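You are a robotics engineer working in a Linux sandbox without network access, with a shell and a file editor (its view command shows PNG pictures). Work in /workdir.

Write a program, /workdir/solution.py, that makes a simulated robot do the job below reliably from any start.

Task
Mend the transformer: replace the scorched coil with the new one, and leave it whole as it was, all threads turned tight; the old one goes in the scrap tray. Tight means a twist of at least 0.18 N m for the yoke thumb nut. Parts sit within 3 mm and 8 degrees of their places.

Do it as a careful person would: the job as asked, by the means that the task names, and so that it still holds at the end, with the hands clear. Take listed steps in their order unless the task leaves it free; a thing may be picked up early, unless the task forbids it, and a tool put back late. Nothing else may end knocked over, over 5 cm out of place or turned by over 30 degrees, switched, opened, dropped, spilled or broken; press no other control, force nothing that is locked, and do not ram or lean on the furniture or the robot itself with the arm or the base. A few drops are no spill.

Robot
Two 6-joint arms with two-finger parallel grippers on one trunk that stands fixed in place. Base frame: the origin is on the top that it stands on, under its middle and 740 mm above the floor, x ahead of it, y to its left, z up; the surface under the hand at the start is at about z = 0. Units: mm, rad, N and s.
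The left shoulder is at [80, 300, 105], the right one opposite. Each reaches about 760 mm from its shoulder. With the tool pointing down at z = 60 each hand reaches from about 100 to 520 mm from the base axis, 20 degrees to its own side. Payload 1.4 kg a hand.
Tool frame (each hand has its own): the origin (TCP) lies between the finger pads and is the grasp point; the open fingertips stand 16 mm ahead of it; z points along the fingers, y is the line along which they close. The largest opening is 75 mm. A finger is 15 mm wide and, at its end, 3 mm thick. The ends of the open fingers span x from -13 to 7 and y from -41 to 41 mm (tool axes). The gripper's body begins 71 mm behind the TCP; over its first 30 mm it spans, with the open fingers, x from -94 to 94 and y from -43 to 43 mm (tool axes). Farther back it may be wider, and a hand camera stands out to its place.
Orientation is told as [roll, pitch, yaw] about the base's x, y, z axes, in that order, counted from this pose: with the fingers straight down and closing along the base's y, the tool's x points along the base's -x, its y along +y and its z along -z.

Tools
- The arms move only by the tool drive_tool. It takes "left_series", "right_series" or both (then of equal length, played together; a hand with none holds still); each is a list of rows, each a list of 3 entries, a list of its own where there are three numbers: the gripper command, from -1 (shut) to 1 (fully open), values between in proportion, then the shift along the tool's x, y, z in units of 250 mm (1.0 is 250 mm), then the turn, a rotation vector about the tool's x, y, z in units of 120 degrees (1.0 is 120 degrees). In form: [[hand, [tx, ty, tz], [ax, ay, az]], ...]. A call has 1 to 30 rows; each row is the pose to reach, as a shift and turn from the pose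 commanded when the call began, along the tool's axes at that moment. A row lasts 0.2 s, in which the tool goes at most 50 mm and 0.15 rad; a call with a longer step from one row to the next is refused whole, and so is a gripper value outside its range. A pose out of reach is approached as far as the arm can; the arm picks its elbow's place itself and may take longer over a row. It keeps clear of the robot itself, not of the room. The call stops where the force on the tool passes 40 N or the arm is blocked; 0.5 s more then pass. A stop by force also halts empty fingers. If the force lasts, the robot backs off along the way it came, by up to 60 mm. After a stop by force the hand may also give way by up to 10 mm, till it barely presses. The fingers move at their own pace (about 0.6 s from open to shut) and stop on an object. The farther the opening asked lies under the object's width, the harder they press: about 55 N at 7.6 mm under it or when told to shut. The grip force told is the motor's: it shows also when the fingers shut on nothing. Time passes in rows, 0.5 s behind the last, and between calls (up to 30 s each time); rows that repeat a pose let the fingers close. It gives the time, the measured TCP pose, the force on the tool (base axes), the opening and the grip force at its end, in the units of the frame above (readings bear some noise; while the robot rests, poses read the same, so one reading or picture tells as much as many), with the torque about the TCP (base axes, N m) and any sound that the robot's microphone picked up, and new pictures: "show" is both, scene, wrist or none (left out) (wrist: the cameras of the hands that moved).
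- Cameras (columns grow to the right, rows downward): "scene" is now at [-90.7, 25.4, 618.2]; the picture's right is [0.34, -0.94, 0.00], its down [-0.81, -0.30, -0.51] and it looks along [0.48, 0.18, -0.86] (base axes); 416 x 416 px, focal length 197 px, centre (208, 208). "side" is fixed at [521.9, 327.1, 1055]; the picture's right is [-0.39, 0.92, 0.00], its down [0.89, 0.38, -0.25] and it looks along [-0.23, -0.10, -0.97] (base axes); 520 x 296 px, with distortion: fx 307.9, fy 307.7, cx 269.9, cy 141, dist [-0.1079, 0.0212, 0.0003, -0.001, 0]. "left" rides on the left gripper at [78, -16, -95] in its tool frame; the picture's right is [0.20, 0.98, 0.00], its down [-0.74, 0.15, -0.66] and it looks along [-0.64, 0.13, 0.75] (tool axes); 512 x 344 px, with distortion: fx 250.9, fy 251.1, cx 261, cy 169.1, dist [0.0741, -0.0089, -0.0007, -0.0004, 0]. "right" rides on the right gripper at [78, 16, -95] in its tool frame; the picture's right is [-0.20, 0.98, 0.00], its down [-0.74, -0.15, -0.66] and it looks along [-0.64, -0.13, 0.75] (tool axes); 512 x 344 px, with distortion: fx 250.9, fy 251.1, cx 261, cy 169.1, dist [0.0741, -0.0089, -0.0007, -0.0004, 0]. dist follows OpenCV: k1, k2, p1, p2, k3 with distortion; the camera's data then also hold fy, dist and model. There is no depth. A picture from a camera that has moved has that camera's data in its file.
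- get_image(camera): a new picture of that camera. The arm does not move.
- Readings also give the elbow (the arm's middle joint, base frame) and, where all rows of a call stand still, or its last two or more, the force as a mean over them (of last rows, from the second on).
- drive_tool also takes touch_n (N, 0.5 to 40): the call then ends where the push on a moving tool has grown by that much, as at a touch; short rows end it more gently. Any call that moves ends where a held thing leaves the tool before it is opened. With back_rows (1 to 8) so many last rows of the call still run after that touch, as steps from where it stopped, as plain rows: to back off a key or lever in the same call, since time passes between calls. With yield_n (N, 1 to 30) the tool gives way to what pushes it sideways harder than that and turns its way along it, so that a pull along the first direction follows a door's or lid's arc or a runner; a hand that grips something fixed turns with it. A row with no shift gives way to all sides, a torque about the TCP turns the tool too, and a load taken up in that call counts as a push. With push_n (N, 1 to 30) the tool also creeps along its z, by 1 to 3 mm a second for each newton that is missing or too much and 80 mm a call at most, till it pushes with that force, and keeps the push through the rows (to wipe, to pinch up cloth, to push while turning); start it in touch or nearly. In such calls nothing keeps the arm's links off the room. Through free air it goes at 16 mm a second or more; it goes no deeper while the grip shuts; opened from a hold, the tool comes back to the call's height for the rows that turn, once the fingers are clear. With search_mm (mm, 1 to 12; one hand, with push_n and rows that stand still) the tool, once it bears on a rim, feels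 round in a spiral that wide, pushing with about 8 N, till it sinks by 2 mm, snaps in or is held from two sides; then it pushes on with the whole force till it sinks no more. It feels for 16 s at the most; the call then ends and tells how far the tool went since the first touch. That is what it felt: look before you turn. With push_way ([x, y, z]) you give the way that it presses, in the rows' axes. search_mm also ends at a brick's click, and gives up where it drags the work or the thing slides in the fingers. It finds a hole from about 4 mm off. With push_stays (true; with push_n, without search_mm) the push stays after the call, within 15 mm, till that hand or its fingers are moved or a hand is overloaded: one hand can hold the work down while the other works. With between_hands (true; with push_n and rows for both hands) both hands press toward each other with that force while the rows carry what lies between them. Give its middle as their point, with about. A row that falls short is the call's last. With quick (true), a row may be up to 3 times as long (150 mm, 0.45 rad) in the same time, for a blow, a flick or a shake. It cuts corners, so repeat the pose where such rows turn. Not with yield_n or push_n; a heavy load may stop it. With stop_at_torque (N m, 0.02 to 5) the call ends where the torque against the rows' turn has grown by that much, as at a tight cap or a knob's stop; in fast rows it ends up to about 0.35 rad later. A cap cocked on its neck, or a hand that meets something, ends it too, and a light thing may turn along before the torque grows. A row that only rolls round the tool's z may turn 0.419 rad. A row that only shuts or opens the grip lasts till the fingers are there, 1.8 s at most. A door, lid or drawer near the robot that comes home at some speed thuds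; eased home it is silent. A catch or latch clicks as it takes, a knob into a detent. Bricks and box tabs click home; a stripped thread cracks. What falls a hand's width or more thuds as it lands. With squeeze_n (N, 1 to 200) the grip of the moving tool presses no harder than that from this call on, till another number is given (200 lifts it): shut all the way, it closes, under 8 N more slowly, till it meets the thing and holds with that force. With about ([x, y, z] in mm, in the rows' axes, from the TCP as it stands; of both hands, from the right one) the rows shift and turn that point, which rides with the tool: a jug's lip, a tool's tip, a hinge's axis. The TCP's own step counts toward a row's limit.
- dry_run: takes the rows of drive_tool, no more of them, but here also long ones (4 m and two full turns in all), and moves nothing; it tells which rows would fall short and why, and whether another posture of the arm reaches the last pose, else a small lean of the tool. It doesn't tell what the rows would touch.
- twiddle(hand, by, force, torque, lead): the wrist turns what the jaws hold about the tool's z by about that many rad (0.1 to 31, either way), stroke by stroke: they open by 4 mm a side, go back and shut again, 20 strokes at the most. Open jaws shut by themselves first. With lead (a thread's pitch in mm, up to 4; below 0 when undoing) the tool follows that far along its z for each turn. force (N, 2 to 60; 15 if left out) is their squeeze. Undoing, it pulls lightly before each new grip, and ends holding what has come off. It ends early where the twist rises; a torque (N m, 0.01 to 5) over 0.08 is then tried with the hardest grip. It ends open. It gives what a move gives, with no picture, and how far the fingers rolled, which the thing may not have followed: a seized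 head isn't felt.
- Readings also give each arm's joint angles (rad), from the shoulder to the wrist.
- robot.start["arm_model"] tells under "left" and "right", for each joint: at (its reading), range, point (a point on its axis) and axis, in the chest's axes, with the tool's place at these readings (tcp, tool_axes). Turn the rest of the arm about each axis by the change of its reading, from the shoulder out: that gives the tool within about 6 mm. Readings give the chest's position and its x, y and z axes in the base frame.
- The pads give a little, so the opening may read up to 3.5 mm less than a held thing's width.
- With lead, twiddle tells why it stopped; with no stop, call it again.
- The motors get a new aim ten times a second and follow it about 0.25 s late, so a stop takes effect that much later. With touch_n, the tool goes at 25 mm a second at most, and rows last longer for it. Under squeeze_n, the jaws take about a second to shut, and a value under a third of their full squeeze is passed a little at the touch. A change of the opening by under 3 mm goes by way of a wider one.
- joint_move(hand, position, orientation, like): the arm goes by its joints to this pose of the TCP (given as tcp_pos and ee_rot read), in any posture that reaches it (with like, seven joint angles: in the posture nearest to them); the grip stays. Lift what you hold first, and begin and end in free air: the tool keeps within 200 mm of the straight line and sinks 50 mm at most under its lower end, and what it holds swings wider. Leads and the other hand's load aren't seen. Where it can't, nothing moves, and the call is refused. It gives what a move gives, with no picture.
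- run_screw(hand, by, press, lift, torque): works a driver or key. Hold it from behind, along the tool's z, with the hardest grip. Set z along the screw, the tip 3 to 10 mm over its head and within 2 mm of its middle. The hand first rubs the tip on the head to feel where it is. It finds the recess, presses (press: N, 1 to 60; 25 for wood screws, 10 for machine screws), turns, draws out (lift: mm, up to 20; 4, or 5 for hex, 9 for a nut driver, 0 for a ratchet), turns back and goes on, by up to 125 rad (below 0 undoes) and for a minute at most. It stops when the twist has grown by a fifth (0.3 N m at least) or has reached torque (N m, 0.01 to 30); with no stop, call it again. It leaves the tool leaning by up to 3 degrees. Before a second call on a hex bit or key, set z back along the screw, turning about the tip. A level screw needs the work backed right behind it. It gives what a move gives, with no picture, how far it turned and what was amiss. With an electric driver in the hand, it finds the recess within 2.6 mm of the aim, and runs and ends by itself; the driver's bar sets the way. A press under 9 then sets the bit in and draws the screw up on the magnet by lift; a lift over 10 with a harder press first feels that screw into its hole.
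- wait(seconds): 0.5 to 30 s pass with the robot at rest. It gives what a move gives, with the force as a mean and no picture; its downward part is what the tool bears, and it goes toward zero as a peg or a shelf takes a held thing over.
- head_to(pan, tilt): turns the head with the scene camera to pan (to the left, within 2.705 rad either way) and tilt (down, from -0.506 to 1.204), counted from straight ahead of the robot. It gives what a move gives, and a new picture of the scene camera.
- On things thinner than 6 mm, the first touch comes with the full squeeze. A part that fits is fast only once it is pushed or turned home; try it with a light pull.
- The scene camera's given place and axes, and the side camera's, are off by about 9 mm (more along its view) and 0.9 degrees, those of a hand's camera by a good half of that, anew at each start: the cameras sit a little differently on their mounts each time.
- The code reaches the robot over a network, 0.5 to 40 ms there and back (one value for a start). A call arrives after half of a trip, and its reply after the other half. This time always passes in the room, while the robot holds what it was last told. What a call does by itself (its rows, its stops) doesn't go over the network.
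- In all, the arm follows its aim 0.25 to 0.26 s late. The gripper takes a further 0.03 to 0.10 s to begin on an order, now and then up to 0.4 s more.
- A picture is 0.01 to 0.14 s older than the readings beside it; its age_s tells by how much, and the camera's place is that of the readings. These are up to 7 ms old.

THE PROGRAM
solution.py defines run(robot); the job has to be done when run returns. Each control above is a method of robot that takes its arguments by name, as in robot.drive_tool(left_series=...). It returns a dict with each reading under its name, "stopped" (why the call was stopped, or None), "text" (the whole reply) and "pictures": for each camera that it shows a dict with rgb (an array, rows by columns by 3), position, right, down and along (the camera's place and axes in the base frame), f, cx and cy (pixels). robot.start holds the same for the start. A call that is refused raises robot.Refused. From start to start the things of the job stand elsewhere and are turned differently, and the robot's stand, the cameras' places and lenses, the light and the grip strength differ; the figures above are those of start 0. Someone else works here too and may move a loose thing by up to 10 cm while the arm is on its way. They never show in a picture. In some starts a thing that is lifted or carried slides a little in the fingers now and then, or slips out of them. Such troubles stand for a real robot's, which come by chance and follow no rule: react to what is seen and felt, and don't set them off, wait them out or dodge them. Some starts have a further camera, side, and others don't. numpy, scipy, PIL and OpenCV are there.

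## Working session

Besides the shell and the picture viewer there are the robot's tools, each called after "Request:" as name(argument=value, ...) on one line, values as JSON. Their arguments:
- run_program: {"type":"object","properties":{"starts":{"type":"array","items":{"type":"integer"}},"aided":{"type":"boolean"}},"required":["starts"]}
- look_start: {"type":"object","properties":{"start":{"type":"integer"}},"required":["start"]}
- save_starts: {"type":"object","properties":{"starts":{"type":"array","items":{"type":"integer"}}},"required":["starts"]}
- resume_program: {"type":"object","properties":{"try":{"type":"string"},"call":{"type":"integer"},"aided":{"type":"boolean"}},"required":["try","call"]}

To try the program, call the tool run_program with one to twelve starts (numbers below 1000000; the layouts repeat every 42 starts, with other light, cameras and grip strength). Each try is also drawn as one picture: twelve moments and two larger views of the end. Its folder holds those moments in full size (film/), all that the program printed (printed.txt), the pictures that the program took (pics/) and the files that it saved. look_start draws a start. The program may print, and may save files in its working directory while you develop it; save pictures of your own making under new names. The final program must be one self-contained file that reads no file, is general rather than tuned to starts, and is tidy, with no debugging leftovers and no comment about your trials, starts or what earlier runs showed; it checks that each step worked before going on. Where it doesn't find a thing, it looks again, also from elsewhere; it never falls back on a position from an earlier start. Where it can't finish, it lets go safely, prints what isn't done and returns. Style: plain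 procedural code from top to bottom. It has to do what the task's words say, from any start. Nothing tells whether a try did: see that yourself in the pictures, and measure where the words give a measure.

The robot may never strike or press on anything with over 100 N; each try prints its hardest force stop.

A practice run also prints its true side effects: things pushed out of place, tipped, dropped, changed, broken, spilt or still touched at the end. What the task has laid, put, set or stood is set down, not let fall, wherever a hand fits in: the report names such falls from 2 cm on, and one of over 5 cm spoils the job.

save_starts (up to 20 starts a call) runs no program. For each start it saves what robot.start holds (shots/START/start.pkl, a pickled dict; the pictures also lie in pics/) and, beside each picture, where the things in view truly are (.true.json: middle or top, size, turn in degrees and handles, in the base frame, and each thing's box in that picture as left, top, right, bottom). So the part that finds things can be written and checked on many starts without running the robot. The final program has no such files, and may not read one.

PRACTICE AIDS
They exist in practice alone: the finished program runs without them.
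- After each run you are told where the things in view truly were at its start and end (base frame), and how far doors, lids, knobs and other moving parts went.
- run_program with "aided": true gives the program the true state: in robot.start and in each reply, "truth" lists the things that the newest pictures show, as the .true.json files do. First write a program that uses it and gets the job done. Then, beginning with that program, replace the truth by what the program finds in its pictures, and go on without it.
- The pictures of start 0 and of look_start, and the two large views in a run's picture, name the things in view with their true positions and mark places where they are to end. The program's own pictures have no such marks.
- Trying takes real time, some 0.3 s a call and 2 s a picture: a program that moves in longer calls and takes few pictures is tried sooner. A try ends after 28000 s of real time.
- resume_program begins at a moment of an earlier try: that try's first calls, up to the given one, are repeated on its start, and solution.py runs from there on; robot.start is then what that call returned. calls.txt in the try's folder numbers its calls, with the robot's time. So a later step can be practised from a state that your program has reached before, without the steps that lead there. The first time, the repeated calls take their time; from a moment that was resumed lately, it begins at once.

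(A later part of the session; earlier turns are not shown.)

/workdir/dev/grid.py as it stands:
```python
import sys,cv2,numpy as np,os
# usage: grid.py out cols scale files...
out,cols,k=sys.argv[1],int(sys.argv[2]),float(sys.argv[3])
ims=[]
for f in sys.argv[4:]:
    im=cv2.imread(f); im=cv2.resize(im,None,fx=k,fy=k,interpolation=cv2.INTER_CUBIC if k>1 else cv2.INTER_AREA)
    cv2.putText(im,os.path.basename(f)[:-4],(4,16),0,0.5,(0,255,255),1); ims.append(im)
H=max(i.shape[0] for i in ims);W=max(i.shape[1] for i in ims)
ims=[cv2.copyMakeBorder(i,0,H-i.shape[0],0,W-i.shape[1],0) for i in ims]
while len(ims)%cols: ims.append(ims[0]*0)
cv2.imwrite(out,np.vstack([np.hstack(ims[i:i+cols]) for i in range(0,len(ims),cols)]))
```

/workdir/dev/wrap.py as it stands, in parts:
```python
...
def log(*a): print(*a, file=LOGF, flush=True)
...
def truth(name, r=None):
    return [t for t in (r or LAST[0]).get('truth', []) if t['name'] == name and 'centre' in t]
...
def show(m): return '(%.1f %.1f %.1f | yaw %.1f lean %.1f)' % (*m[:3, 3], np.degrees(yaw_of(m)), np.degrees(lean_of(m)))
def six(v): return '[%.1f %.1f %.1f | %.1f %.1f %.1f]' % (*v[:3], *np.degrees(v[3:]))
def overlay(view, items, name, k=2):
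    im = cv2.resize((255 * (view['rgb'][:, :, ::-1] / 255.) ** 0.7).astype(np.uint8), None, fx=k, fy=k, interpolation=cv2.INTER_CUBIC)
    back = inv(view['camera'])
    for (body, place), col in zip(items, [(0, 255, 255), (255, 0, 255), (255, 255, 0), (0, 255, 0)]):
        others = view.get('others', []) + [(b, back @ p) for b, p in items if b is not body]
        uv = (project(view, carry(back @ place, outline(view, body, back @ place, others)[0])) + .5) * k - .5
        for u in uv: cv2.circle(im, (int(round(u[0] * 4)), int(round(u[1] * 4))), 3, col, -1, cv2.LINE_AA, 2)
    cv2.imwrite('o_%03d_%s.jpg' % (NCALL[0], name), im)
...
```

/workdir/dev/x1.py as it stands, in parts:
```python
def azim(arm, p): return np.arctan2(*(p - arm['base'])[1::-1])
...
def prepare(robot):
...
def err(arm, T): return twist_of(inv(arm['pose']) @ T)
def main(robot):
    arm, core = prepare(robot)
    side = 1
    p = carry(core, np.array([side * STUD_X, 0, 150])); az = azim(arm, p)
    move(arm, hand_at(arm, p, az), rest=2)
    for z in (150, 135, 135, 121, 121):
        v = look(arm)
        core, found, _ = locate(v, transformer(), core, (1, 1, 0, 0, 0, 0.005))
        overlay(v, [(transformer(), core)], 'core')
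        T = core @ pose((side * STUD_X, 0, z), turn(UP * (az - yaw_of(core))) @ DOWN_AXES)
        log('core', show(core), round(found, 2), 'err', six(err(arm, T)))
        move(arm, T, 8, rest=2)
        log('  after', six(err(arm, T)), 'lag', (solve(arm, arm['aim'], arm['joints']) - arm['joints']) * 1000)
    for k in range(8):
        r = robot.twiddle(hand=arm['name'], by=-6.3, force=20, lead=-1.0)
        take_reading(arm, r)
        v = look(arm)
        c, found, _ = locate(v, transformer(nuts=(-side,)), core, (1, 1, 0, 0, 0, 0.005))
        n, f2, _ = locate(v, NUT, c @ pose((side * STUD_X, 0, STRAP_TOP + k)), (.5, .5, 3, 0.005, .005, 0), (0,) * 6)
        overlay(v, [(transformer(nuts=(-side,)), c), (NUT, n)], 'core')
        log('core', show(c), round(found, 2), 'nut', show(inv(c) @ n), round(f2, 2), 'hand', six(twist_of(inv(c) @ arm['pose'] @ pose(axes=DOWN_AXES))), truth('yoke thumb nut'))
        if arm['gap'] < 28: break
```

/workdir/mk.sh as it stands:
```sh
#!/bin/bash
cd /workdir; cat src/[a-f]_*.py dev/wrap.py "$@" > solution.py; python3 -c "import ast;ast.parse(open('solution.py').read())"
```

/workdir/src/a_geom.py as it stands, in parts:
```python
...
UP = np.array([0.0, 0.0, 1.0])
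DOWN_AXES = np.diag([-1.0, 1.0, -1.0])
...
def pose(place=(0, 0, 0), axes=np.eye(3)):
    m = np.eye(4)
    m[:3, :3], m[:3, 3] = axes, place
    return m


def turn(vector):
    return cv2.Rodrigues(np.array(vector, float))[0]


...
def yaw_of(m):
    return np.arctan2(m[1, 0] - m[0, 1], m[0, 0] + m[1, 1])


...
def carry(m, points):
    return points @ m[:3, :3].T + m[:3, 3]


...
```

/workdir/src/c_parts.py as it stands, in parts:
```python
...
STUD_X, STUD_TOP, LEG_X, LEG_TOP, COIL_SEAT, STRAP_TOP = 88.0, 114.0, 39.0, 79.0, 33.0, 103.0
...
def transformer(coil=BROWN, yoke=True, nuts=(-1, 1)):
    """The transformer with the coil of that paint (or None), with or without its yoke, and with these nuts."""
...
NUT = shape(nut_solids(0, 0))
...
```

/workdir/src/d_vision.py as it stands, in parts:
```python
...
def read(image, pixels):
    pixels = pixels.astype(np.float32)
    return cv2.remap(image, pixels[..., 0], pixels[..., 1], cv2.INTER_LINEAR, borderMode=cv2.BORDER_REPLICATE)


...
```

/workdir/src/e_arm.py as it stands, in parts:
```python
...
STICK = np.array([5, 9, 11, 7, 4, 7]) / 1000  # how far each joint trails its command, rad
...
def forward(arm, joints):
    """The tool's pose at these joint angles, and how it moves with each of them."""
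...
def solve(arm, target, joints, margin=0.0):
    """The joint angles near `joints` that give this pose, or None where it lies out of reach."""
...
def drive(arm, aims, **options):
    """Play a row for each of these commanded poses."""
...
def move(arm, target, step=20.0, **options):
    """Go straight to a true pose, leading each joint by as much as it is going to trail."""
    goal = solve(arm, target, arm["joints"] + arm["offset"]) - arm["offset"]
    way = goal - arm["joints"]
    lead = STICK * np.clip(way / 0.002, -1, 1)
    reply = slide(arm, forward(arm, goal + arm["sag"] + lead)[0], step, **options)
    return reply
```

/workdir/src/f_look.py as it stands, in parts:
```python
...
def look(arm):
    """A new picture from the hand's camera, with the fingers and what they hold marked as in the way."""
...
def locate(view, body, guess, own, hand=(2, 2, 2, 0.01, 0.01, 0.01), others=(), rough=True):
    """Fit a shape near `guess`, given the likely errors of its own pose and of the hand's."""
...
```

```bash
cd /workdir && cat runs/009_start0/log.txt | cut -c1-700
```

```text
#1 drive_tool left 6 {'show': 'none'} t 1.7 p [359.8, 295.8, 196.7] [0.005, -0.248, -0.017] F [1.5, 1.0, 0.4] T [-0.03, -0.04, 0.01] gap 74.9 0.0 []
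#2 drive_tool left 6 {'show': 'none'} t 3.5 p [279.1, 297.6, 183.5] [-0.002, -0.096, -0.012] F [2.0, -0.6, 1.0] T [0.04, -0.04, 0.03] gap 74.9 0.0 []
#3 drive_tool left 1 {'show': 'wrist'} t 4.2 p [279.1, 297.6, 183.5] [-0.002, -0.096, -0.01] F [2.5, -1.4, 1.9] T [0.06, -0.03, 0.01] gap 74.9 0.1 []
fingers 0.98421323
#4 drive_tool left 10 {'show': 'none'} t 7.0 p [201.4, 159.8, 175.0] [-0.002, -0.16, -0.79] F [0.2, 1.0, -0.4] T [0.0, 0.04, -0.01] gap 74.9 0.0 []
#5 drive_tool left 1 {'show': 'wrist'} t 7.8 p [201.4, 159.8, 175.0] [-0.002, -0.16, -0.79] F [0.6, 0.9, 0.5] T [-0.02, 0.06, 0.0] gap 74.9 0.1 []
core (239.1 127.2 1.4 | yaw -174.7 lean 1.2) 0.92465323
calib (232.2 125.9 0.0 | yaw -174.6 lean 0.0) [ -0.     2.5    2.13   6.69 -16.04   4.38]
#6 drive_tool left 12 {'show': 'none'} t 11.2 p [191.7, 122.0, 171.2] [-0.12, -0.083, 0.122] F [1.5, -0.7, 1.4] T [0.05, 0.04, -0.01] gap 74.9 0.0 []
#7 drive_tool left 1 {'show': 'wrist'} t 12.0 p [191.7, 122.0, 171.2] [-0.12, -0.083, 0.122] F [0.9, -0.8, 3.6] T [0.01, 0.0, -0.01] gap 74.9 0.0 []
core (232.1 125.8 -0.1 | yaw -174.6 lean 0.1) 0.87276554
calib (232.1 125.5 0.0 | yaw -174.6 lean 0.0) [ -0.     2.38   2.04   6.25 -16.87   3.9 ]
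#8 drive_tool left 21 {'show': 'none'} t 17.2 p [241.2, 169.8, 182.0] [0.16, -0.073, -1.703] F [1.5, 0.4, 0.4] T [-0.01, 0.01, 0.01] gap 74.9 0.1 []
#9 drive_tool left 1 {'show': 'wrist'} t 17.9 p [241.1, 169.8, 182.0] [0.16, -0.073, -1.703] F [0.7, -1.7, 1.3] T [0.0, 0.0, -0.02] gap 74.9 0.1 []
core (232.9 125.0 0.3 | yaw -174.5 lean 0.6) 0.9022175
calib (232.1 126.2 0.0 | yaw -174.9 lean 0.0) [  0.     2.94   1.78   8.17 -16.23  -1.56]
#10 drive_tool left 8 {'show': 'none'} t 20.6 p [147.8, 119.2, 149.2] [0.014, 0.004, -1.138] F [0.5, 0.8, 0.1] T [0.01, -0.02, -0.02] gap 74.9 0.0 []
#11 drive_tool left 1 {'show': 'wrist'} t 21.3 p [147.8, 119.2, 149.2] [0.014, 0.004, -1.138] F [1.0, -0.1, -0.1] T [0.04, -0.03, -0.02] gap 74.9 0.0 []
core (232.5 122.5 1.2 | yaw -175.1 lean 0.3) 0.94 err [-4.4 -1.0 -3.0 | 0.2 -1.1 -0.2]
#12 drive_tool left 4 {'show': 'none'} t 23.2 p [148.7, 113.2, 152.3] [0.009, -0.019, -1.131] F [0.1, 1.4, -1.1] T [0.0, -0.02, 0.0] gap 74.9 0.0 []
  after [1.4 0.7 0.1 | -0.1 0.2 0.2] lag [ 3.14  3.37 -8.59 -3.68 -2.14  2.95]
#13 drive_tool left 1 {'show': 'wrist'} t 23.9 p [148.7, 113.2, 152.3] [0.009, -0.019, -1.131] F [-1.1, 0.9, -1.4] T [0.05, -0.01, 0.01] gap 74.9 0.0 []
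core (233.7 122.2 1.6 | yaw -175.1 lean 0.3) 0.94 err [1.0 1.3 15.0 | -0.2 0.1 0.2]
#14 drive_tool left 5 {'show': 'none'} t 25.9 p [149.1, 115.9, 136.6] [0.014, -0.019, -1.133] F [1.0, -2.1, 1.9] T [0.02, -0.01, 0.03] gap 74.9 0.0 []
  after [-1.4 -0.3 -0.7 | 0.1 0.1 0.1] lag [-3.67 -1.96  2.09 -3.5   3.09 -7.54]
#15 drive_tool left 1 {'show': 'wrist'} t 26.7 p [149.1, 115.9, 136.6] [0.014, -0.019, -1.133] F [0.2, -2.0, 0.6] T [0.0, 0.03, 0.03] gap 74.9 0.1 []
core (234.1 122.5 1.4 | yaw -175.0 lean 0.4) 0.92 err [-1.4 0.2 -0.5 | 0.1 0.0 0.1]
#16 drive_tool left 3 {'show': 'none'} t 28.3 p [149.3, 116.0, 136.9] [0.014, -0.017, -1.136] F [-1.5, 1.2, -0.6] T [-0.02, 0.02, 0.06] gap 74.9 0.0 []
  after [-1.4 -0.0 -0.2 | 0.1 -0.1 -0.1] lag [ -4.08  13.25 -15.96   6.4   -3.13  -6.1 ]
#17 drive_tool left 1 {'show': 'wrist'} t 29.0 p [149.3, 116.0, 136.9] [0.014, -0.017, -1.136] F [-1.4, 1.6, -1.5] T [-0.03, 0.0, 0.05] gap 74.9 0.0 []
core (233.8 123.0 1.4 | yaw -174.9 lean 0.3) 0.93 err [-1.2 0.0 13.7 | 0.1 0.0 -0.1]
#18 drive_tool left 5 {'show': 'none'} t 31.1 p [149.7, 116.1, 121.7] [0.01, -0.01, -1.134] F [0.1, -2.2, 4.6] T [0.0, -0.21, -0.02] gap 74.9 0.2 []
  after [-1.2 -0.4 -1.5 | -0.1 -0.4 0.0] lag [-0.42  7.84  5.05 -6.05 -1.36  4.08]
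#19 drive_tool left 1 {'show': 'wrist'} t 31.8 p [149.7, 116.1, 121.7] [0.01, -0.01, -1.134] F [1.1, -1.6, 4.1] T [0.07, -0.19, 0.0] gap 74.9 0.1 []
core (233.6 122.2 1.4 | yaw -174.9 lean 0.4) 0.92 err [-1.7 -0.9 -1.5 | -0.1 -0.4 0.0]
#20 drive_tool left 4 {'show': 'none'} t 33.5 p [149.6, 113.9, 123.2] [0.014, -0.018, -1.138] F [0.7, 1.2, -0.9] T [0.04, -0.04, -0.02] gap 74.9 0.1 []
  after [0.2 0.1 -0.0 | 0.1 0.0 -0.2] lag [  2.36  -1.55 -10.82   0.08   0.89   8.14]
#21 twiddle left 0 {'hand': 'left', 'by': -6.3, 'force': 20, 'lead': -1.0} t 103.4 p [138.3, 93.7, 112.6] [-0.017, -0.101, -1.925] F [-0.9, 0.8, 0.5] T [-0.04, 0.04, 0.02] gap 0.0 26.5 ['fingers rolled: -2.182', 'strokes: 3', 'stopped: the grip shut on nothing']
#22 drive_tool left 1 {'show': 'wrist'} t 104.5 p [140.1, 93.4, 112.5] [-0.009, -0.096, -1.925] F [0.1, 0.1, 0.3] T [-0.07, 0.06, 0.0] gap 74.9 0.1 []
core (234.4 119.9 1.5 | yaw -175.0 lean 0.5) 0.69 nut (87.9 0.1 103.7 | yaw -0.0 lean 0.0) 0.9 hand [99.6 17.5 109.6 | 1.2 -5.5 64.6] [{'name': 'yoke thumb nut', 'centre': [320.0, 138.0, 111.0], 'size': [26.0, 26.0, 16.0], 'yaw': -173.0, 'tilt': 0, 'foot_top_z': [103.0, 119.0]}, {'name': 'yoke thumb nut', 'centre': [145.0, 116.0, 111.0], 'size': [26.0, 26.0, 16.0], 'yaw': -58.0, 'tilt': 0, 'foot_top_z': [103.0, 119.0]}]
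#23 twiddle left 0 {'hand': 'left', 'by': -6.3, 'force': 20, 'lead': -1.0} t 111.4 p [138.5, 93.8, 112.3] [-0.021, -0.103, -1.93] F [-0.6, -0.4, 0.4] T [0.03, 0.04, 0.02] gap 0.0 0.1 ['fingers rolled: 0.0', 'strokes: 0', 'stopped: the jaws are shut, and hold nothing']
#24 drive_tool left 1 {'show': 'wrist'} t 112.7 p [139.8, 93.8, 112.3] [-0.011, -0.096, -1.931] F [0.3, 0.1, -0.1] T [0.03, 0.03, -0.01] gap 74.9 0.0 []
core (234.3 120.0 1.6 | yaw -175.1 lean 0.5) 0.68 nut (87.9 0.1 103.7 | yaw -0.0 lean 0.0) 0.96 hand [99.7 17.2 109.3 | 1.0 -5.5 64.3] [{'name': 'yoke thumb nut', 'centre': [320.0, 138.0, 111.0], 'size': [26.0, 26.0, 16.0], 'yaw': -173.0, 'tilt': 0, 'foot_top_z': [103.0, 119.0]}, {'name': 'yoke thumb nut', 'centre': [145.0, 116.0, 111.0], 'size': [26.0, 26.0, 16.0], 'yaw': -62.0, 'tilt': 0, 'foot_top_z': [103.0, 119.0]}]
#25 twiddle left 0 {'hand': 'left', 'by': -6.3, 'force': 20, 'lead': -1.0} t 119.6 p [138.0, 93.6, 111.8] [-0.019, -0.1, -1.93] F [0.1, 0.0, -0.8] T [0.01, 0.01, 0.04] gap 0.0 0.8 ['fingers rolled: 0.0', 'strokes: 0', 'stopped: the jaws are shut, and hold nothing']
#26 drive_tool left 1 {'show': 'wrist'} t 120.7 p [138.6, 93.8, 111.8] [-0.019, -0.101, -1.929] F [-0.9, -1.0, 0.0] T [0.05, 0.06, 0.02] gap 74.6 0.1 []
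core (235.0 120.3 1.6 | yaw -175.0 lean 0.5) 0.64 nut (88.1 0.1 103.5 | yaw 0.0 lean 0.0) 0.94 hand [101.7 17.2 108.8 | 0.9 -6.0 64.3] [{'name': 'yoke thumb nut', 'centre': [320.0, 138.0, 111.0], 'size': [26.0, 26.0, 16.0], 'yaw': -173.0, 'tilt': 0, 'foot_top_z': [103.0, 119.0]}, {'name': 'yoke thumb nut', 'centre': [145.0, 116.0, 111.0], 'size': [26.0, 26.0, 16.0], 'yaw': -68.0, 'tilt': 0, 'foot_top_z': [103.0, 119.0]}]
#27 twiddle left 0 {'hand': 'left', 'by': -6.3, 'force': 20, 'lead': -1.0} t 127.7 p [138.4, 93.3, 111.8] [-0.017, -0.101, -1.93] F [-0.4, -0.6, 0.4] T [0.02, 0.06, -0.01] gap 0.0 0.2 ['fingers rolled: 0.0', 'strokes: 0', 'stopped: the jaws are shut, and hold nothing']
#28 drive_tool left 1 {'show': 'wrist'} t 128.8 p [140.2, 93.8, 111.9] [-0.01, -0.096, -1.928] F [-0.3, -0.6, 1.3] T [-0.01, 0.02, -0.04] gap 74.6 0.1 []
core (234.6 119.9 1.5 | yaw -175.1 lean 0.5) 0.64 nut (88.0 0.1 103.7 | yaw -0.0 lean 0.0) 0.96 hand [99.6 17.2 109.0 | 1.1 -5.5 64.5] [{'name': 'yoke thumb nut', 'centre': [320.0, 138.0, 111.0], 'size': [26.0, 26.0, 16.0], 'yaw': -173.0, 'tilt': 0, 'foot_top_z': [103.0, 119.0]}, {'name': 'yoke thumb nut', 'centre': [145.0, 116.0, 111.0], 'size': [26.0, 26.0, 16.0], 'yaw': -80.0, 'tilt': 0, 'foot_top_z': [103.0, 119.0]}]
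#29 twiddle left 0 {'hand': 'left', 'by': -6.3, 'force': 20, 'lead': -1.0} t 135.7 p [138.4, 93.4, 111.9] [-0.017, -0.103, -1.929] F [-0.1, -2.2, 1.9] T [0.04, 0.0, 0.01] gap 0.0 0.1 ['fingers rolled: 0.0', 'strokes: 0', 'stopped: the jaws are shut, and hold nothing']
#30 drive_tool left 1 {'show': 'wrist'} t 136.8 p [140.1, 93.7, 111.7] [-0.009, -0.096, -1.931] F [0.0, -0.9, 0.0] T [0.01, 0.05, 0.01] gap 74.9 0.1 []
core (234.6 119.8 1.5 | yaw -175.1 lean 0.5) 0.7 nut (88.1 0.0 103.5 | yaw -0.0 lean 0.0) 0.97 hand [99.8 17.1 108.7 | 1.2 -5.4 64.3] [{'name': 'yoke thumb nut', 'centre': [320.0, 138.0, 111.0], 'size': [26.0, 26.0, 16.0], 'yaw': -173.0, 'tilt': 0, 'foot_top_z': [103.0, 119.0]}, {'name': 'yoke thumb nut', 'centre': [145.0, 116.0, 111.0], 'size': [26.0, 26.0, 16.0], 'yaw': -87.0, 'tilt': 0, 'foot_top_z': [103.0, 119.0]}]
#31 twiddle left 0 {'hand': 'left', 'by': -6.3, 'force': 20, 'lead': -1.0} t 143.8 p [138.0, 93.8, 111.7] [-0.019, -0.102, -1.927] F [0.1, -0.9, 0.6] T [0.02, 0.02, 0.0] gap 0.0 0.0 ['fingers rolled: 0.0', 'strokes: 0', 'stopped: the jaws are shut, and hold nothing']
#32 drive_tool left 1 {'show': 'wrist'} t 144.9 p [140.0, 94.3, 112.1] [-0.009, -0.094, -1.928] F [-0.1, -0.3, -0.8] T [-0.01, 0.01, -0.03] gap 74.9 0.1 []
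core (234.7 120.2 1.8 | yaw -175.1 lean 0.5) 0.7 nut (88.0 0.0 103.8 | yaw -0.0 lean 0.0) 0.96 hand [99.9 16.9 108.9 | 1.1 -5.3 64.4] [{'name': 'yoke thumb nut', 'centre': [320.0, 138.0, 111.0], 'size': [26.0, 26.0, 16.0], 'yaw': -173.0, 'tilt': 0, 'foot_top_z': [103.0, 119.0]}, {'name': 'yoke thumb nut', 'centre': [145.0, 116.0, 111.0], 'size': [26.0, 26.0, 16.0], 'yaw': -90.0, 'tilt': 0, 'foot_top_z': [103.0, 119.0]}]
#33 twiddle left 0 {'hand': 'left', 'by': -6.3, 'force': 20, 'lead': -1.0} t 151.8 p [138.0, 93.8, 111.9] [-0.018, -0.101, -1.927] F [-1.1, -0.1, -0.8] T [-0.01, 0.03, 0.03] gap 0.0 0.1 ['fingers rolled: 0.0', 'strokes: 0', 'stopped: the jaws are shut, and hold nothing']
#34 drive_tool left 1 {'show': 'wrist'} t 152.9 p [138.8, 93.4, 111.6] [-0.017, -0.103, -1.925] F [-0.8, -2.5, 0.3] T [-0.04, 0.05, 0.01] gap 74.9 0.1 []
core (235.2 120.1 1.6 | yaw -175.1 lean 0.5) 0.66 nut (88.2 0.0 103.7 | yaw -0.0 lean 0.0) 0.97 hand [101.8 17.5 108.5 | 1.1 -6.0 64.6] [{'name': 'yoke thumb nut', 'centre': [320.0, 138.0, 111.0], 'size': [26.0, 26.0, 16.0], 'yaw': -173.0, 'tilt': 0, 'foot_top_z': [103.0, 119.0]}, {'name': 'yoke thumb nut', 'centre': [145.0, 116.0, 111.0], 'size': [26.0, 26.0, 16.0], 'yaw': -93.0, 'tilt': 0, 'foot_top_z': [103.0, 119.0]}]
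#35 twiddle left 0 {'hand': 'left', 'by': -6.3, 'force': 20, 'lead': -1.0} t 159.8 p [138.3, 93.9, 111.4] [-0.021, -0.103, -1.925] F [-0.7, -0.4, 0.2] T [-0.02, -0.03, 0.01] gap 0.3 1.3 ['fingers rolled: 0.0', 'strokes: 0', 'stopped: the jaws are shut, and hold nothing']
#36 drive_tool left 1 {'show': 'wrist'} t 161.3 p [139.6, 94.2, 111.7] [-0.012, -0.098, -1.927] F [-0.6, -0.8, 1.0] T [0.02, 0.01, 0.02] gap 74.9 0.0 []
core (234.8 119.8 1.5 | yaw -175.1 lean 0.6) 0.69 nut (88.2 -0.1 103.8 | yaw -0.0 lean 0.0) 0.96 hand [100.5 16.6 108.7 | 1.1 -5.6 64.5] [{'name': 'yoke thumb nut', 'centre': [320.0, 138.0, 111.0], 'size': [26.0, 26.0, 16.0], 'yaw': -173.0, 'tilt': 0, 'foot_top_z': [103.0, 119.0]}, {'name': 'yoke thumb nut', 'centre': [145.0, 116.0, 111.0], 'size': [26.0, 26.0, 16.0], 'yaw': -97.0, 'tilt': 0, 'foot_top_z': [103.0, 119.0]}]
```

```bash
cd /workdir && python3 dev/grid.py dev/m.png 2 0.9 runs/009_start0/o_015* runs/009_start0/o_019* runs/009_start0/o_022* runs/009_start0/o_024*; ls runs/009_start0/film; cat runs/009_start0/calls.txt | sed -n 19,24p | cut -c1-400
```

```text
00_0s.png
01_7s.png
02_23s.png
03_28s.png
04_34s.png
05_103s.png
06_120s.png
07_128s.png
08_136s.png
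09_144s.png
10_160s.png
11_161s.png
19 31.8 s drive_tool
20 33.5 s drive_tool
21 103.4 s twiddle
22 104.5 s drive_tool
23 111.4 s twiddle
24 112.7 s drive_tool
```

View /workdir/dev/m.png

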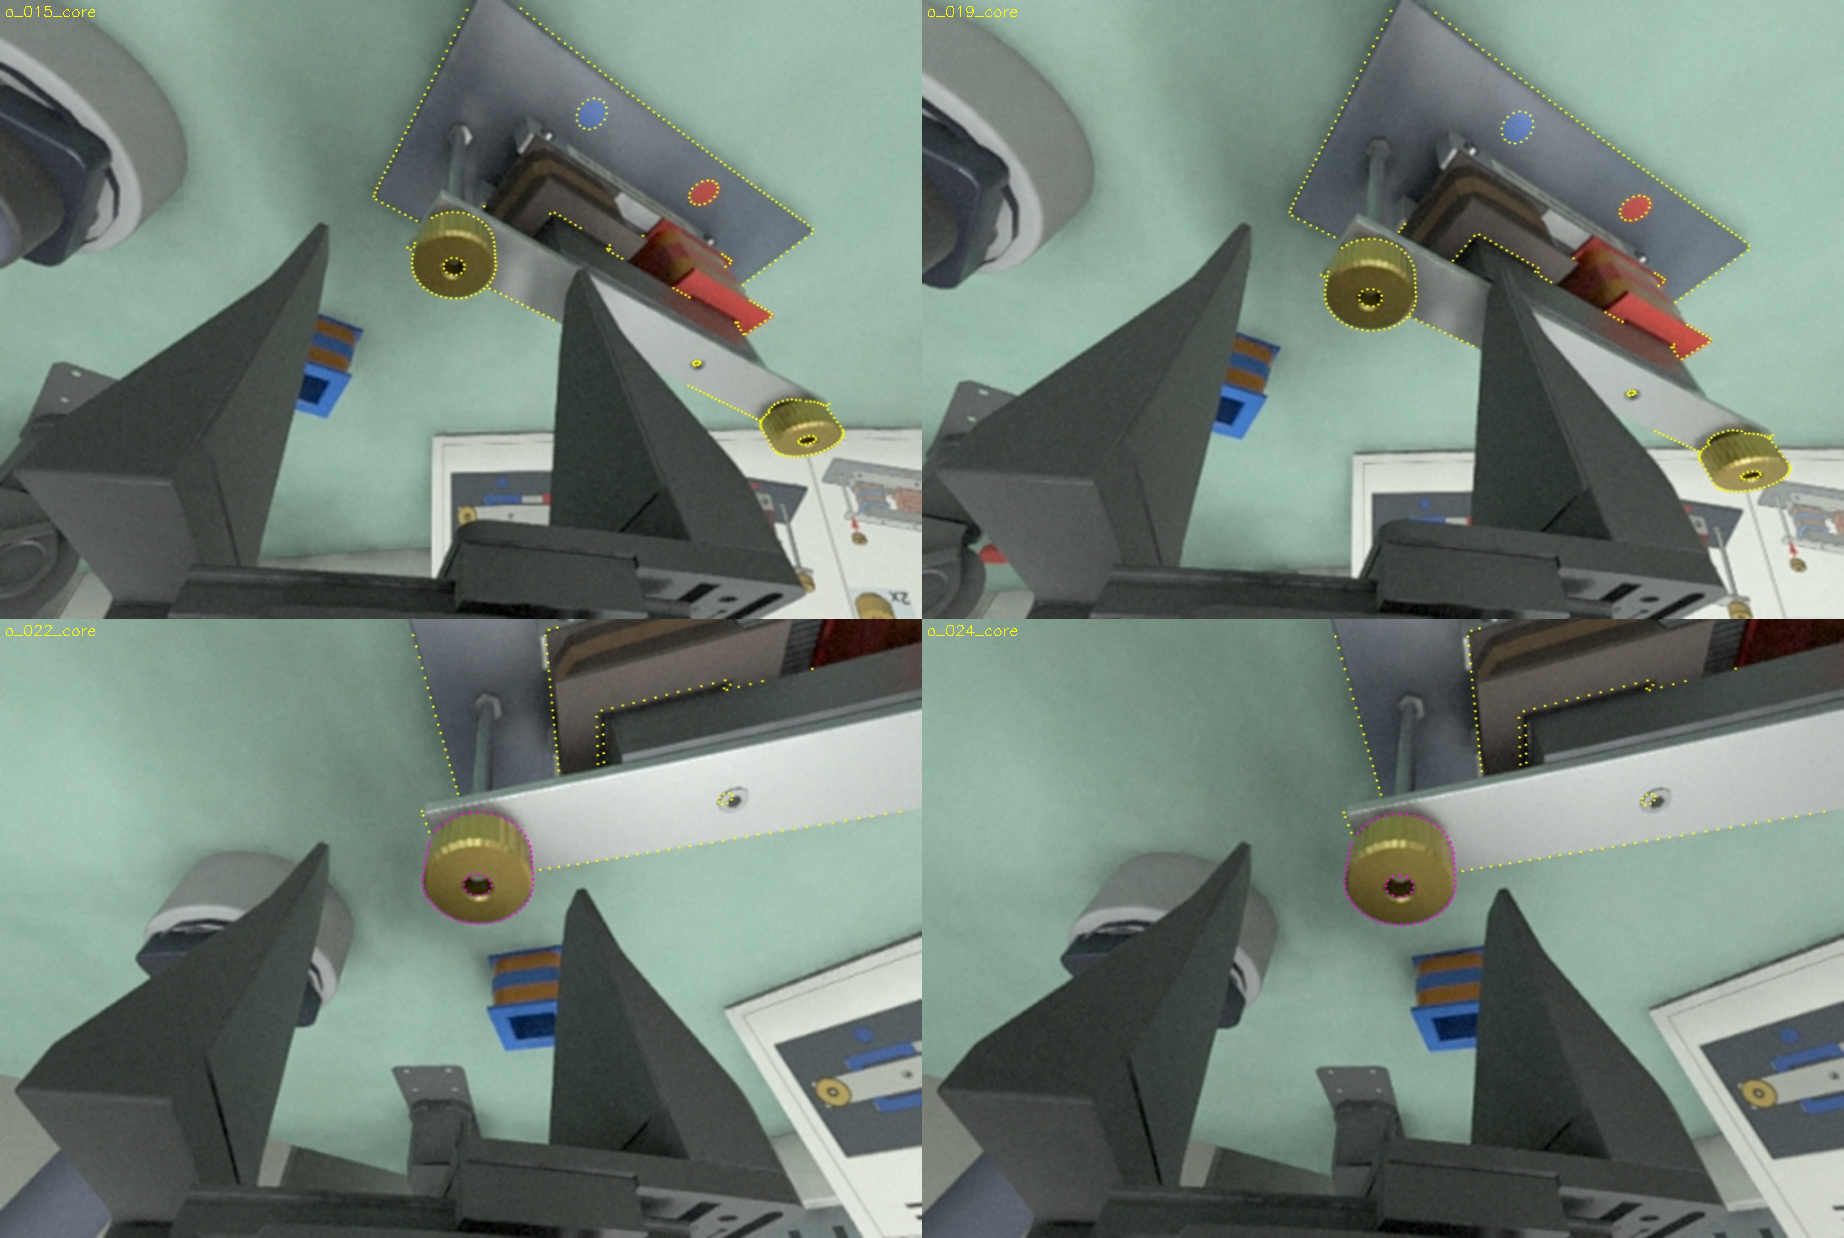

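```bash
cd /workdir && cat >> src/e_arm.py <<'E'


def follow(arm, targets, rest=1, **options):
    """Play a row for each of these true poses, leading each joint by as much as it is going to trail."""
    joints, way, aims = arm["joints"], np.zeros(6), []
    for target in targets:
        goal = solve(arm, target, joints + arm["offset"]) - arm["offset"]
        way = np.clip(way + (goal - joints) / 0.003, -1, 1)
        aims.append(forward(arm, goal + arm["sag"] + STICK * way)[0])
        joints = goal
    return drive(arm, aims + aims[-1:] * rest, **options)


def set_grip(arm, gap, **options):
    arm["grip"] = gap / 37.5 - 1
    return drive(arm, [arm["aim"]], **options)
E
sed -i 's/^STICK = .*/STICK = np.array([4, 6, 8, 5, 3, 6]) \/ 1000  # how far each joint trails its command, rad/' src/e_arm.py
python3 - <<'E'
s=open('/workdir/dev/x1.py').read()
open('/workdir/dev/x0.py','w').write(s[:s.index('def main')])
E
cat > dev/x2.py <<'E'
def main(robot):
    t0 = time.time()
    arm, core = prepare(robot)
    side = 1
    p = carry(core, np.array([side * STUD_X, 0, 150])); az = azim(arm, p)
    A = 1.6
    def at(z, a): return core @ pose((side * STUD_X, 0, z), turn(UP * (az + a - yaw_of(core))) @ DOWN_AXES)
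    arm['grip'] = 0.1
    move(arm, at(150, -A), rest=2)
    for z in (135, 122.5, 122.5):
        v = look(arm)
        core, found, _ = locate(v, transformer(), core, (1, 1, 0, 0, 0, 0.005))
        log('core', show(core), round(found, 2), 'err', six(err(arm, at(z, -A))))
        move(arm, at(z, -A), 8, rest=2)
    rise = 0
    for k in range(12):
        set_grip(arm, 0)
        log('  gripped', six(err(arm, at(122.5 + rise, -A))))
        follow(arm, [at(122.5 + rise + 0.7 * (a + A) / (2 * A), a) for a in np.linspace(-A, A, 29)[1:]])
        log('  turned', six(err(arm, at(122.5 + rise + 0.7, A))))
        for kk in (0, 1):
            if kk:
                set_grip(arm, 40)
                follow(arm, [at(122.5 + rise, -a) for a in np.linspace(-A, A, 29)[1:]])
            v = look(arm)
            c, found, _ = locate(v, transformer(nuts=(-side,)), core, (1, 1, 0, 0, 0, 0.005), others=[(NUT, core @ pose((side * STUD_X, 0, STRAP_TOP + rise)))])
            n, f2, _ = locate(v, NUT, c @ pose((side * STUD_X, 0, STRAP_TOP + rise)), (.5, .5, 2, 0.005, .005, 0), (0,) * 6)
            overlay(v, [(transformer(nuts=(-side,)), c), (NUT, n)], 'core')
            rise = (inv(c) @ n)[2, 3] - STRAP_TOP
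            log('core', show(c), round(found, 2), 'nut', show(inv(c) @ n), round(f2, 2), 'in hand', carry(inv(arm['pose']) @ n, UP * 16), [(t['centre'], t['yaw']) for t in truth('yoke thumb nut')])
        core = c
        if rise > 10: break
    log('real', time.time() - t0)
E
./mk.sh dev/x0.py dev/x2.py
```

```text
(no output)
```

Request:
run_program(starts=[0], aided=true)

```text
start 0: the program ran to its end; ended at 229 s after 88 calls; force stops 0; side effects: none; picture: runs/010_start0/film.png
truly, at the start (base frame, mm): transformer core middle [233.0, 127.0, 57.0], turned -173.0 degrees; red transformer coil middle [271.0, 132.0, 55.0], turned -173.0 degrees; new coil middle [160.0, -68.0, 22.0], turned 10.0 degrees; core yoke middle [233.0, 127.0, 91.0], turned -173.0 degrees; yoke thumb nut middle [320.0, 138.0, 111.0], turned -173.0 degrees; yoke thumb nut middle [145.0, 116.0, 111.0], turned -173.0 degrees; scorched coil middle [194.0, 122.0, 55.0], turned -173.0 degrees; scrap tray top [512.0, 339.0, 4.0], turned -98.0 degrees; scrap tray middle [512.0, 339.0, 20.0], turned -98.0 degrees; marker pen middle [156.0, -453.0, 9.0], turned -155.0 degrees; leaflet middle [515.0, -43.0, 133.0], turned -138.0 degrees
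truly, at the end (base frame, mm): transformer core middle [233.0, 127.0, 57.0], turned -173.0 degrees; red transformer coil middle [271.0, 132.0, 55.0], turned -173.0 degrees; new coil middle [160.0, -68.0, 22.0], turned 10.0 degrees; core yoke middle [233.0, 127.0, 91.0], turned -173.0 degrees; yoke thumb nut middle [320.0, 138.0, 111.0], turned -173.0 degrees; yoke thumb nut middle [145.0, 116.0, 117.0], turned -144.0 degrees; scorched coil middle [194.0, 122.0, 55.0], turned -173.0 degrees; scrap tray top [512.0, 339.0, 4.0], turned -98.0 degrees; marker pen middle [156.0, -453.0, 9.0], turned -155.0 degrees; leaflet middle [515.0, -43.0, 133.0], turned -138.0 degrees; scrap tray middle [512.0, 339.0, 20.0], turned -98.0 degrees
```

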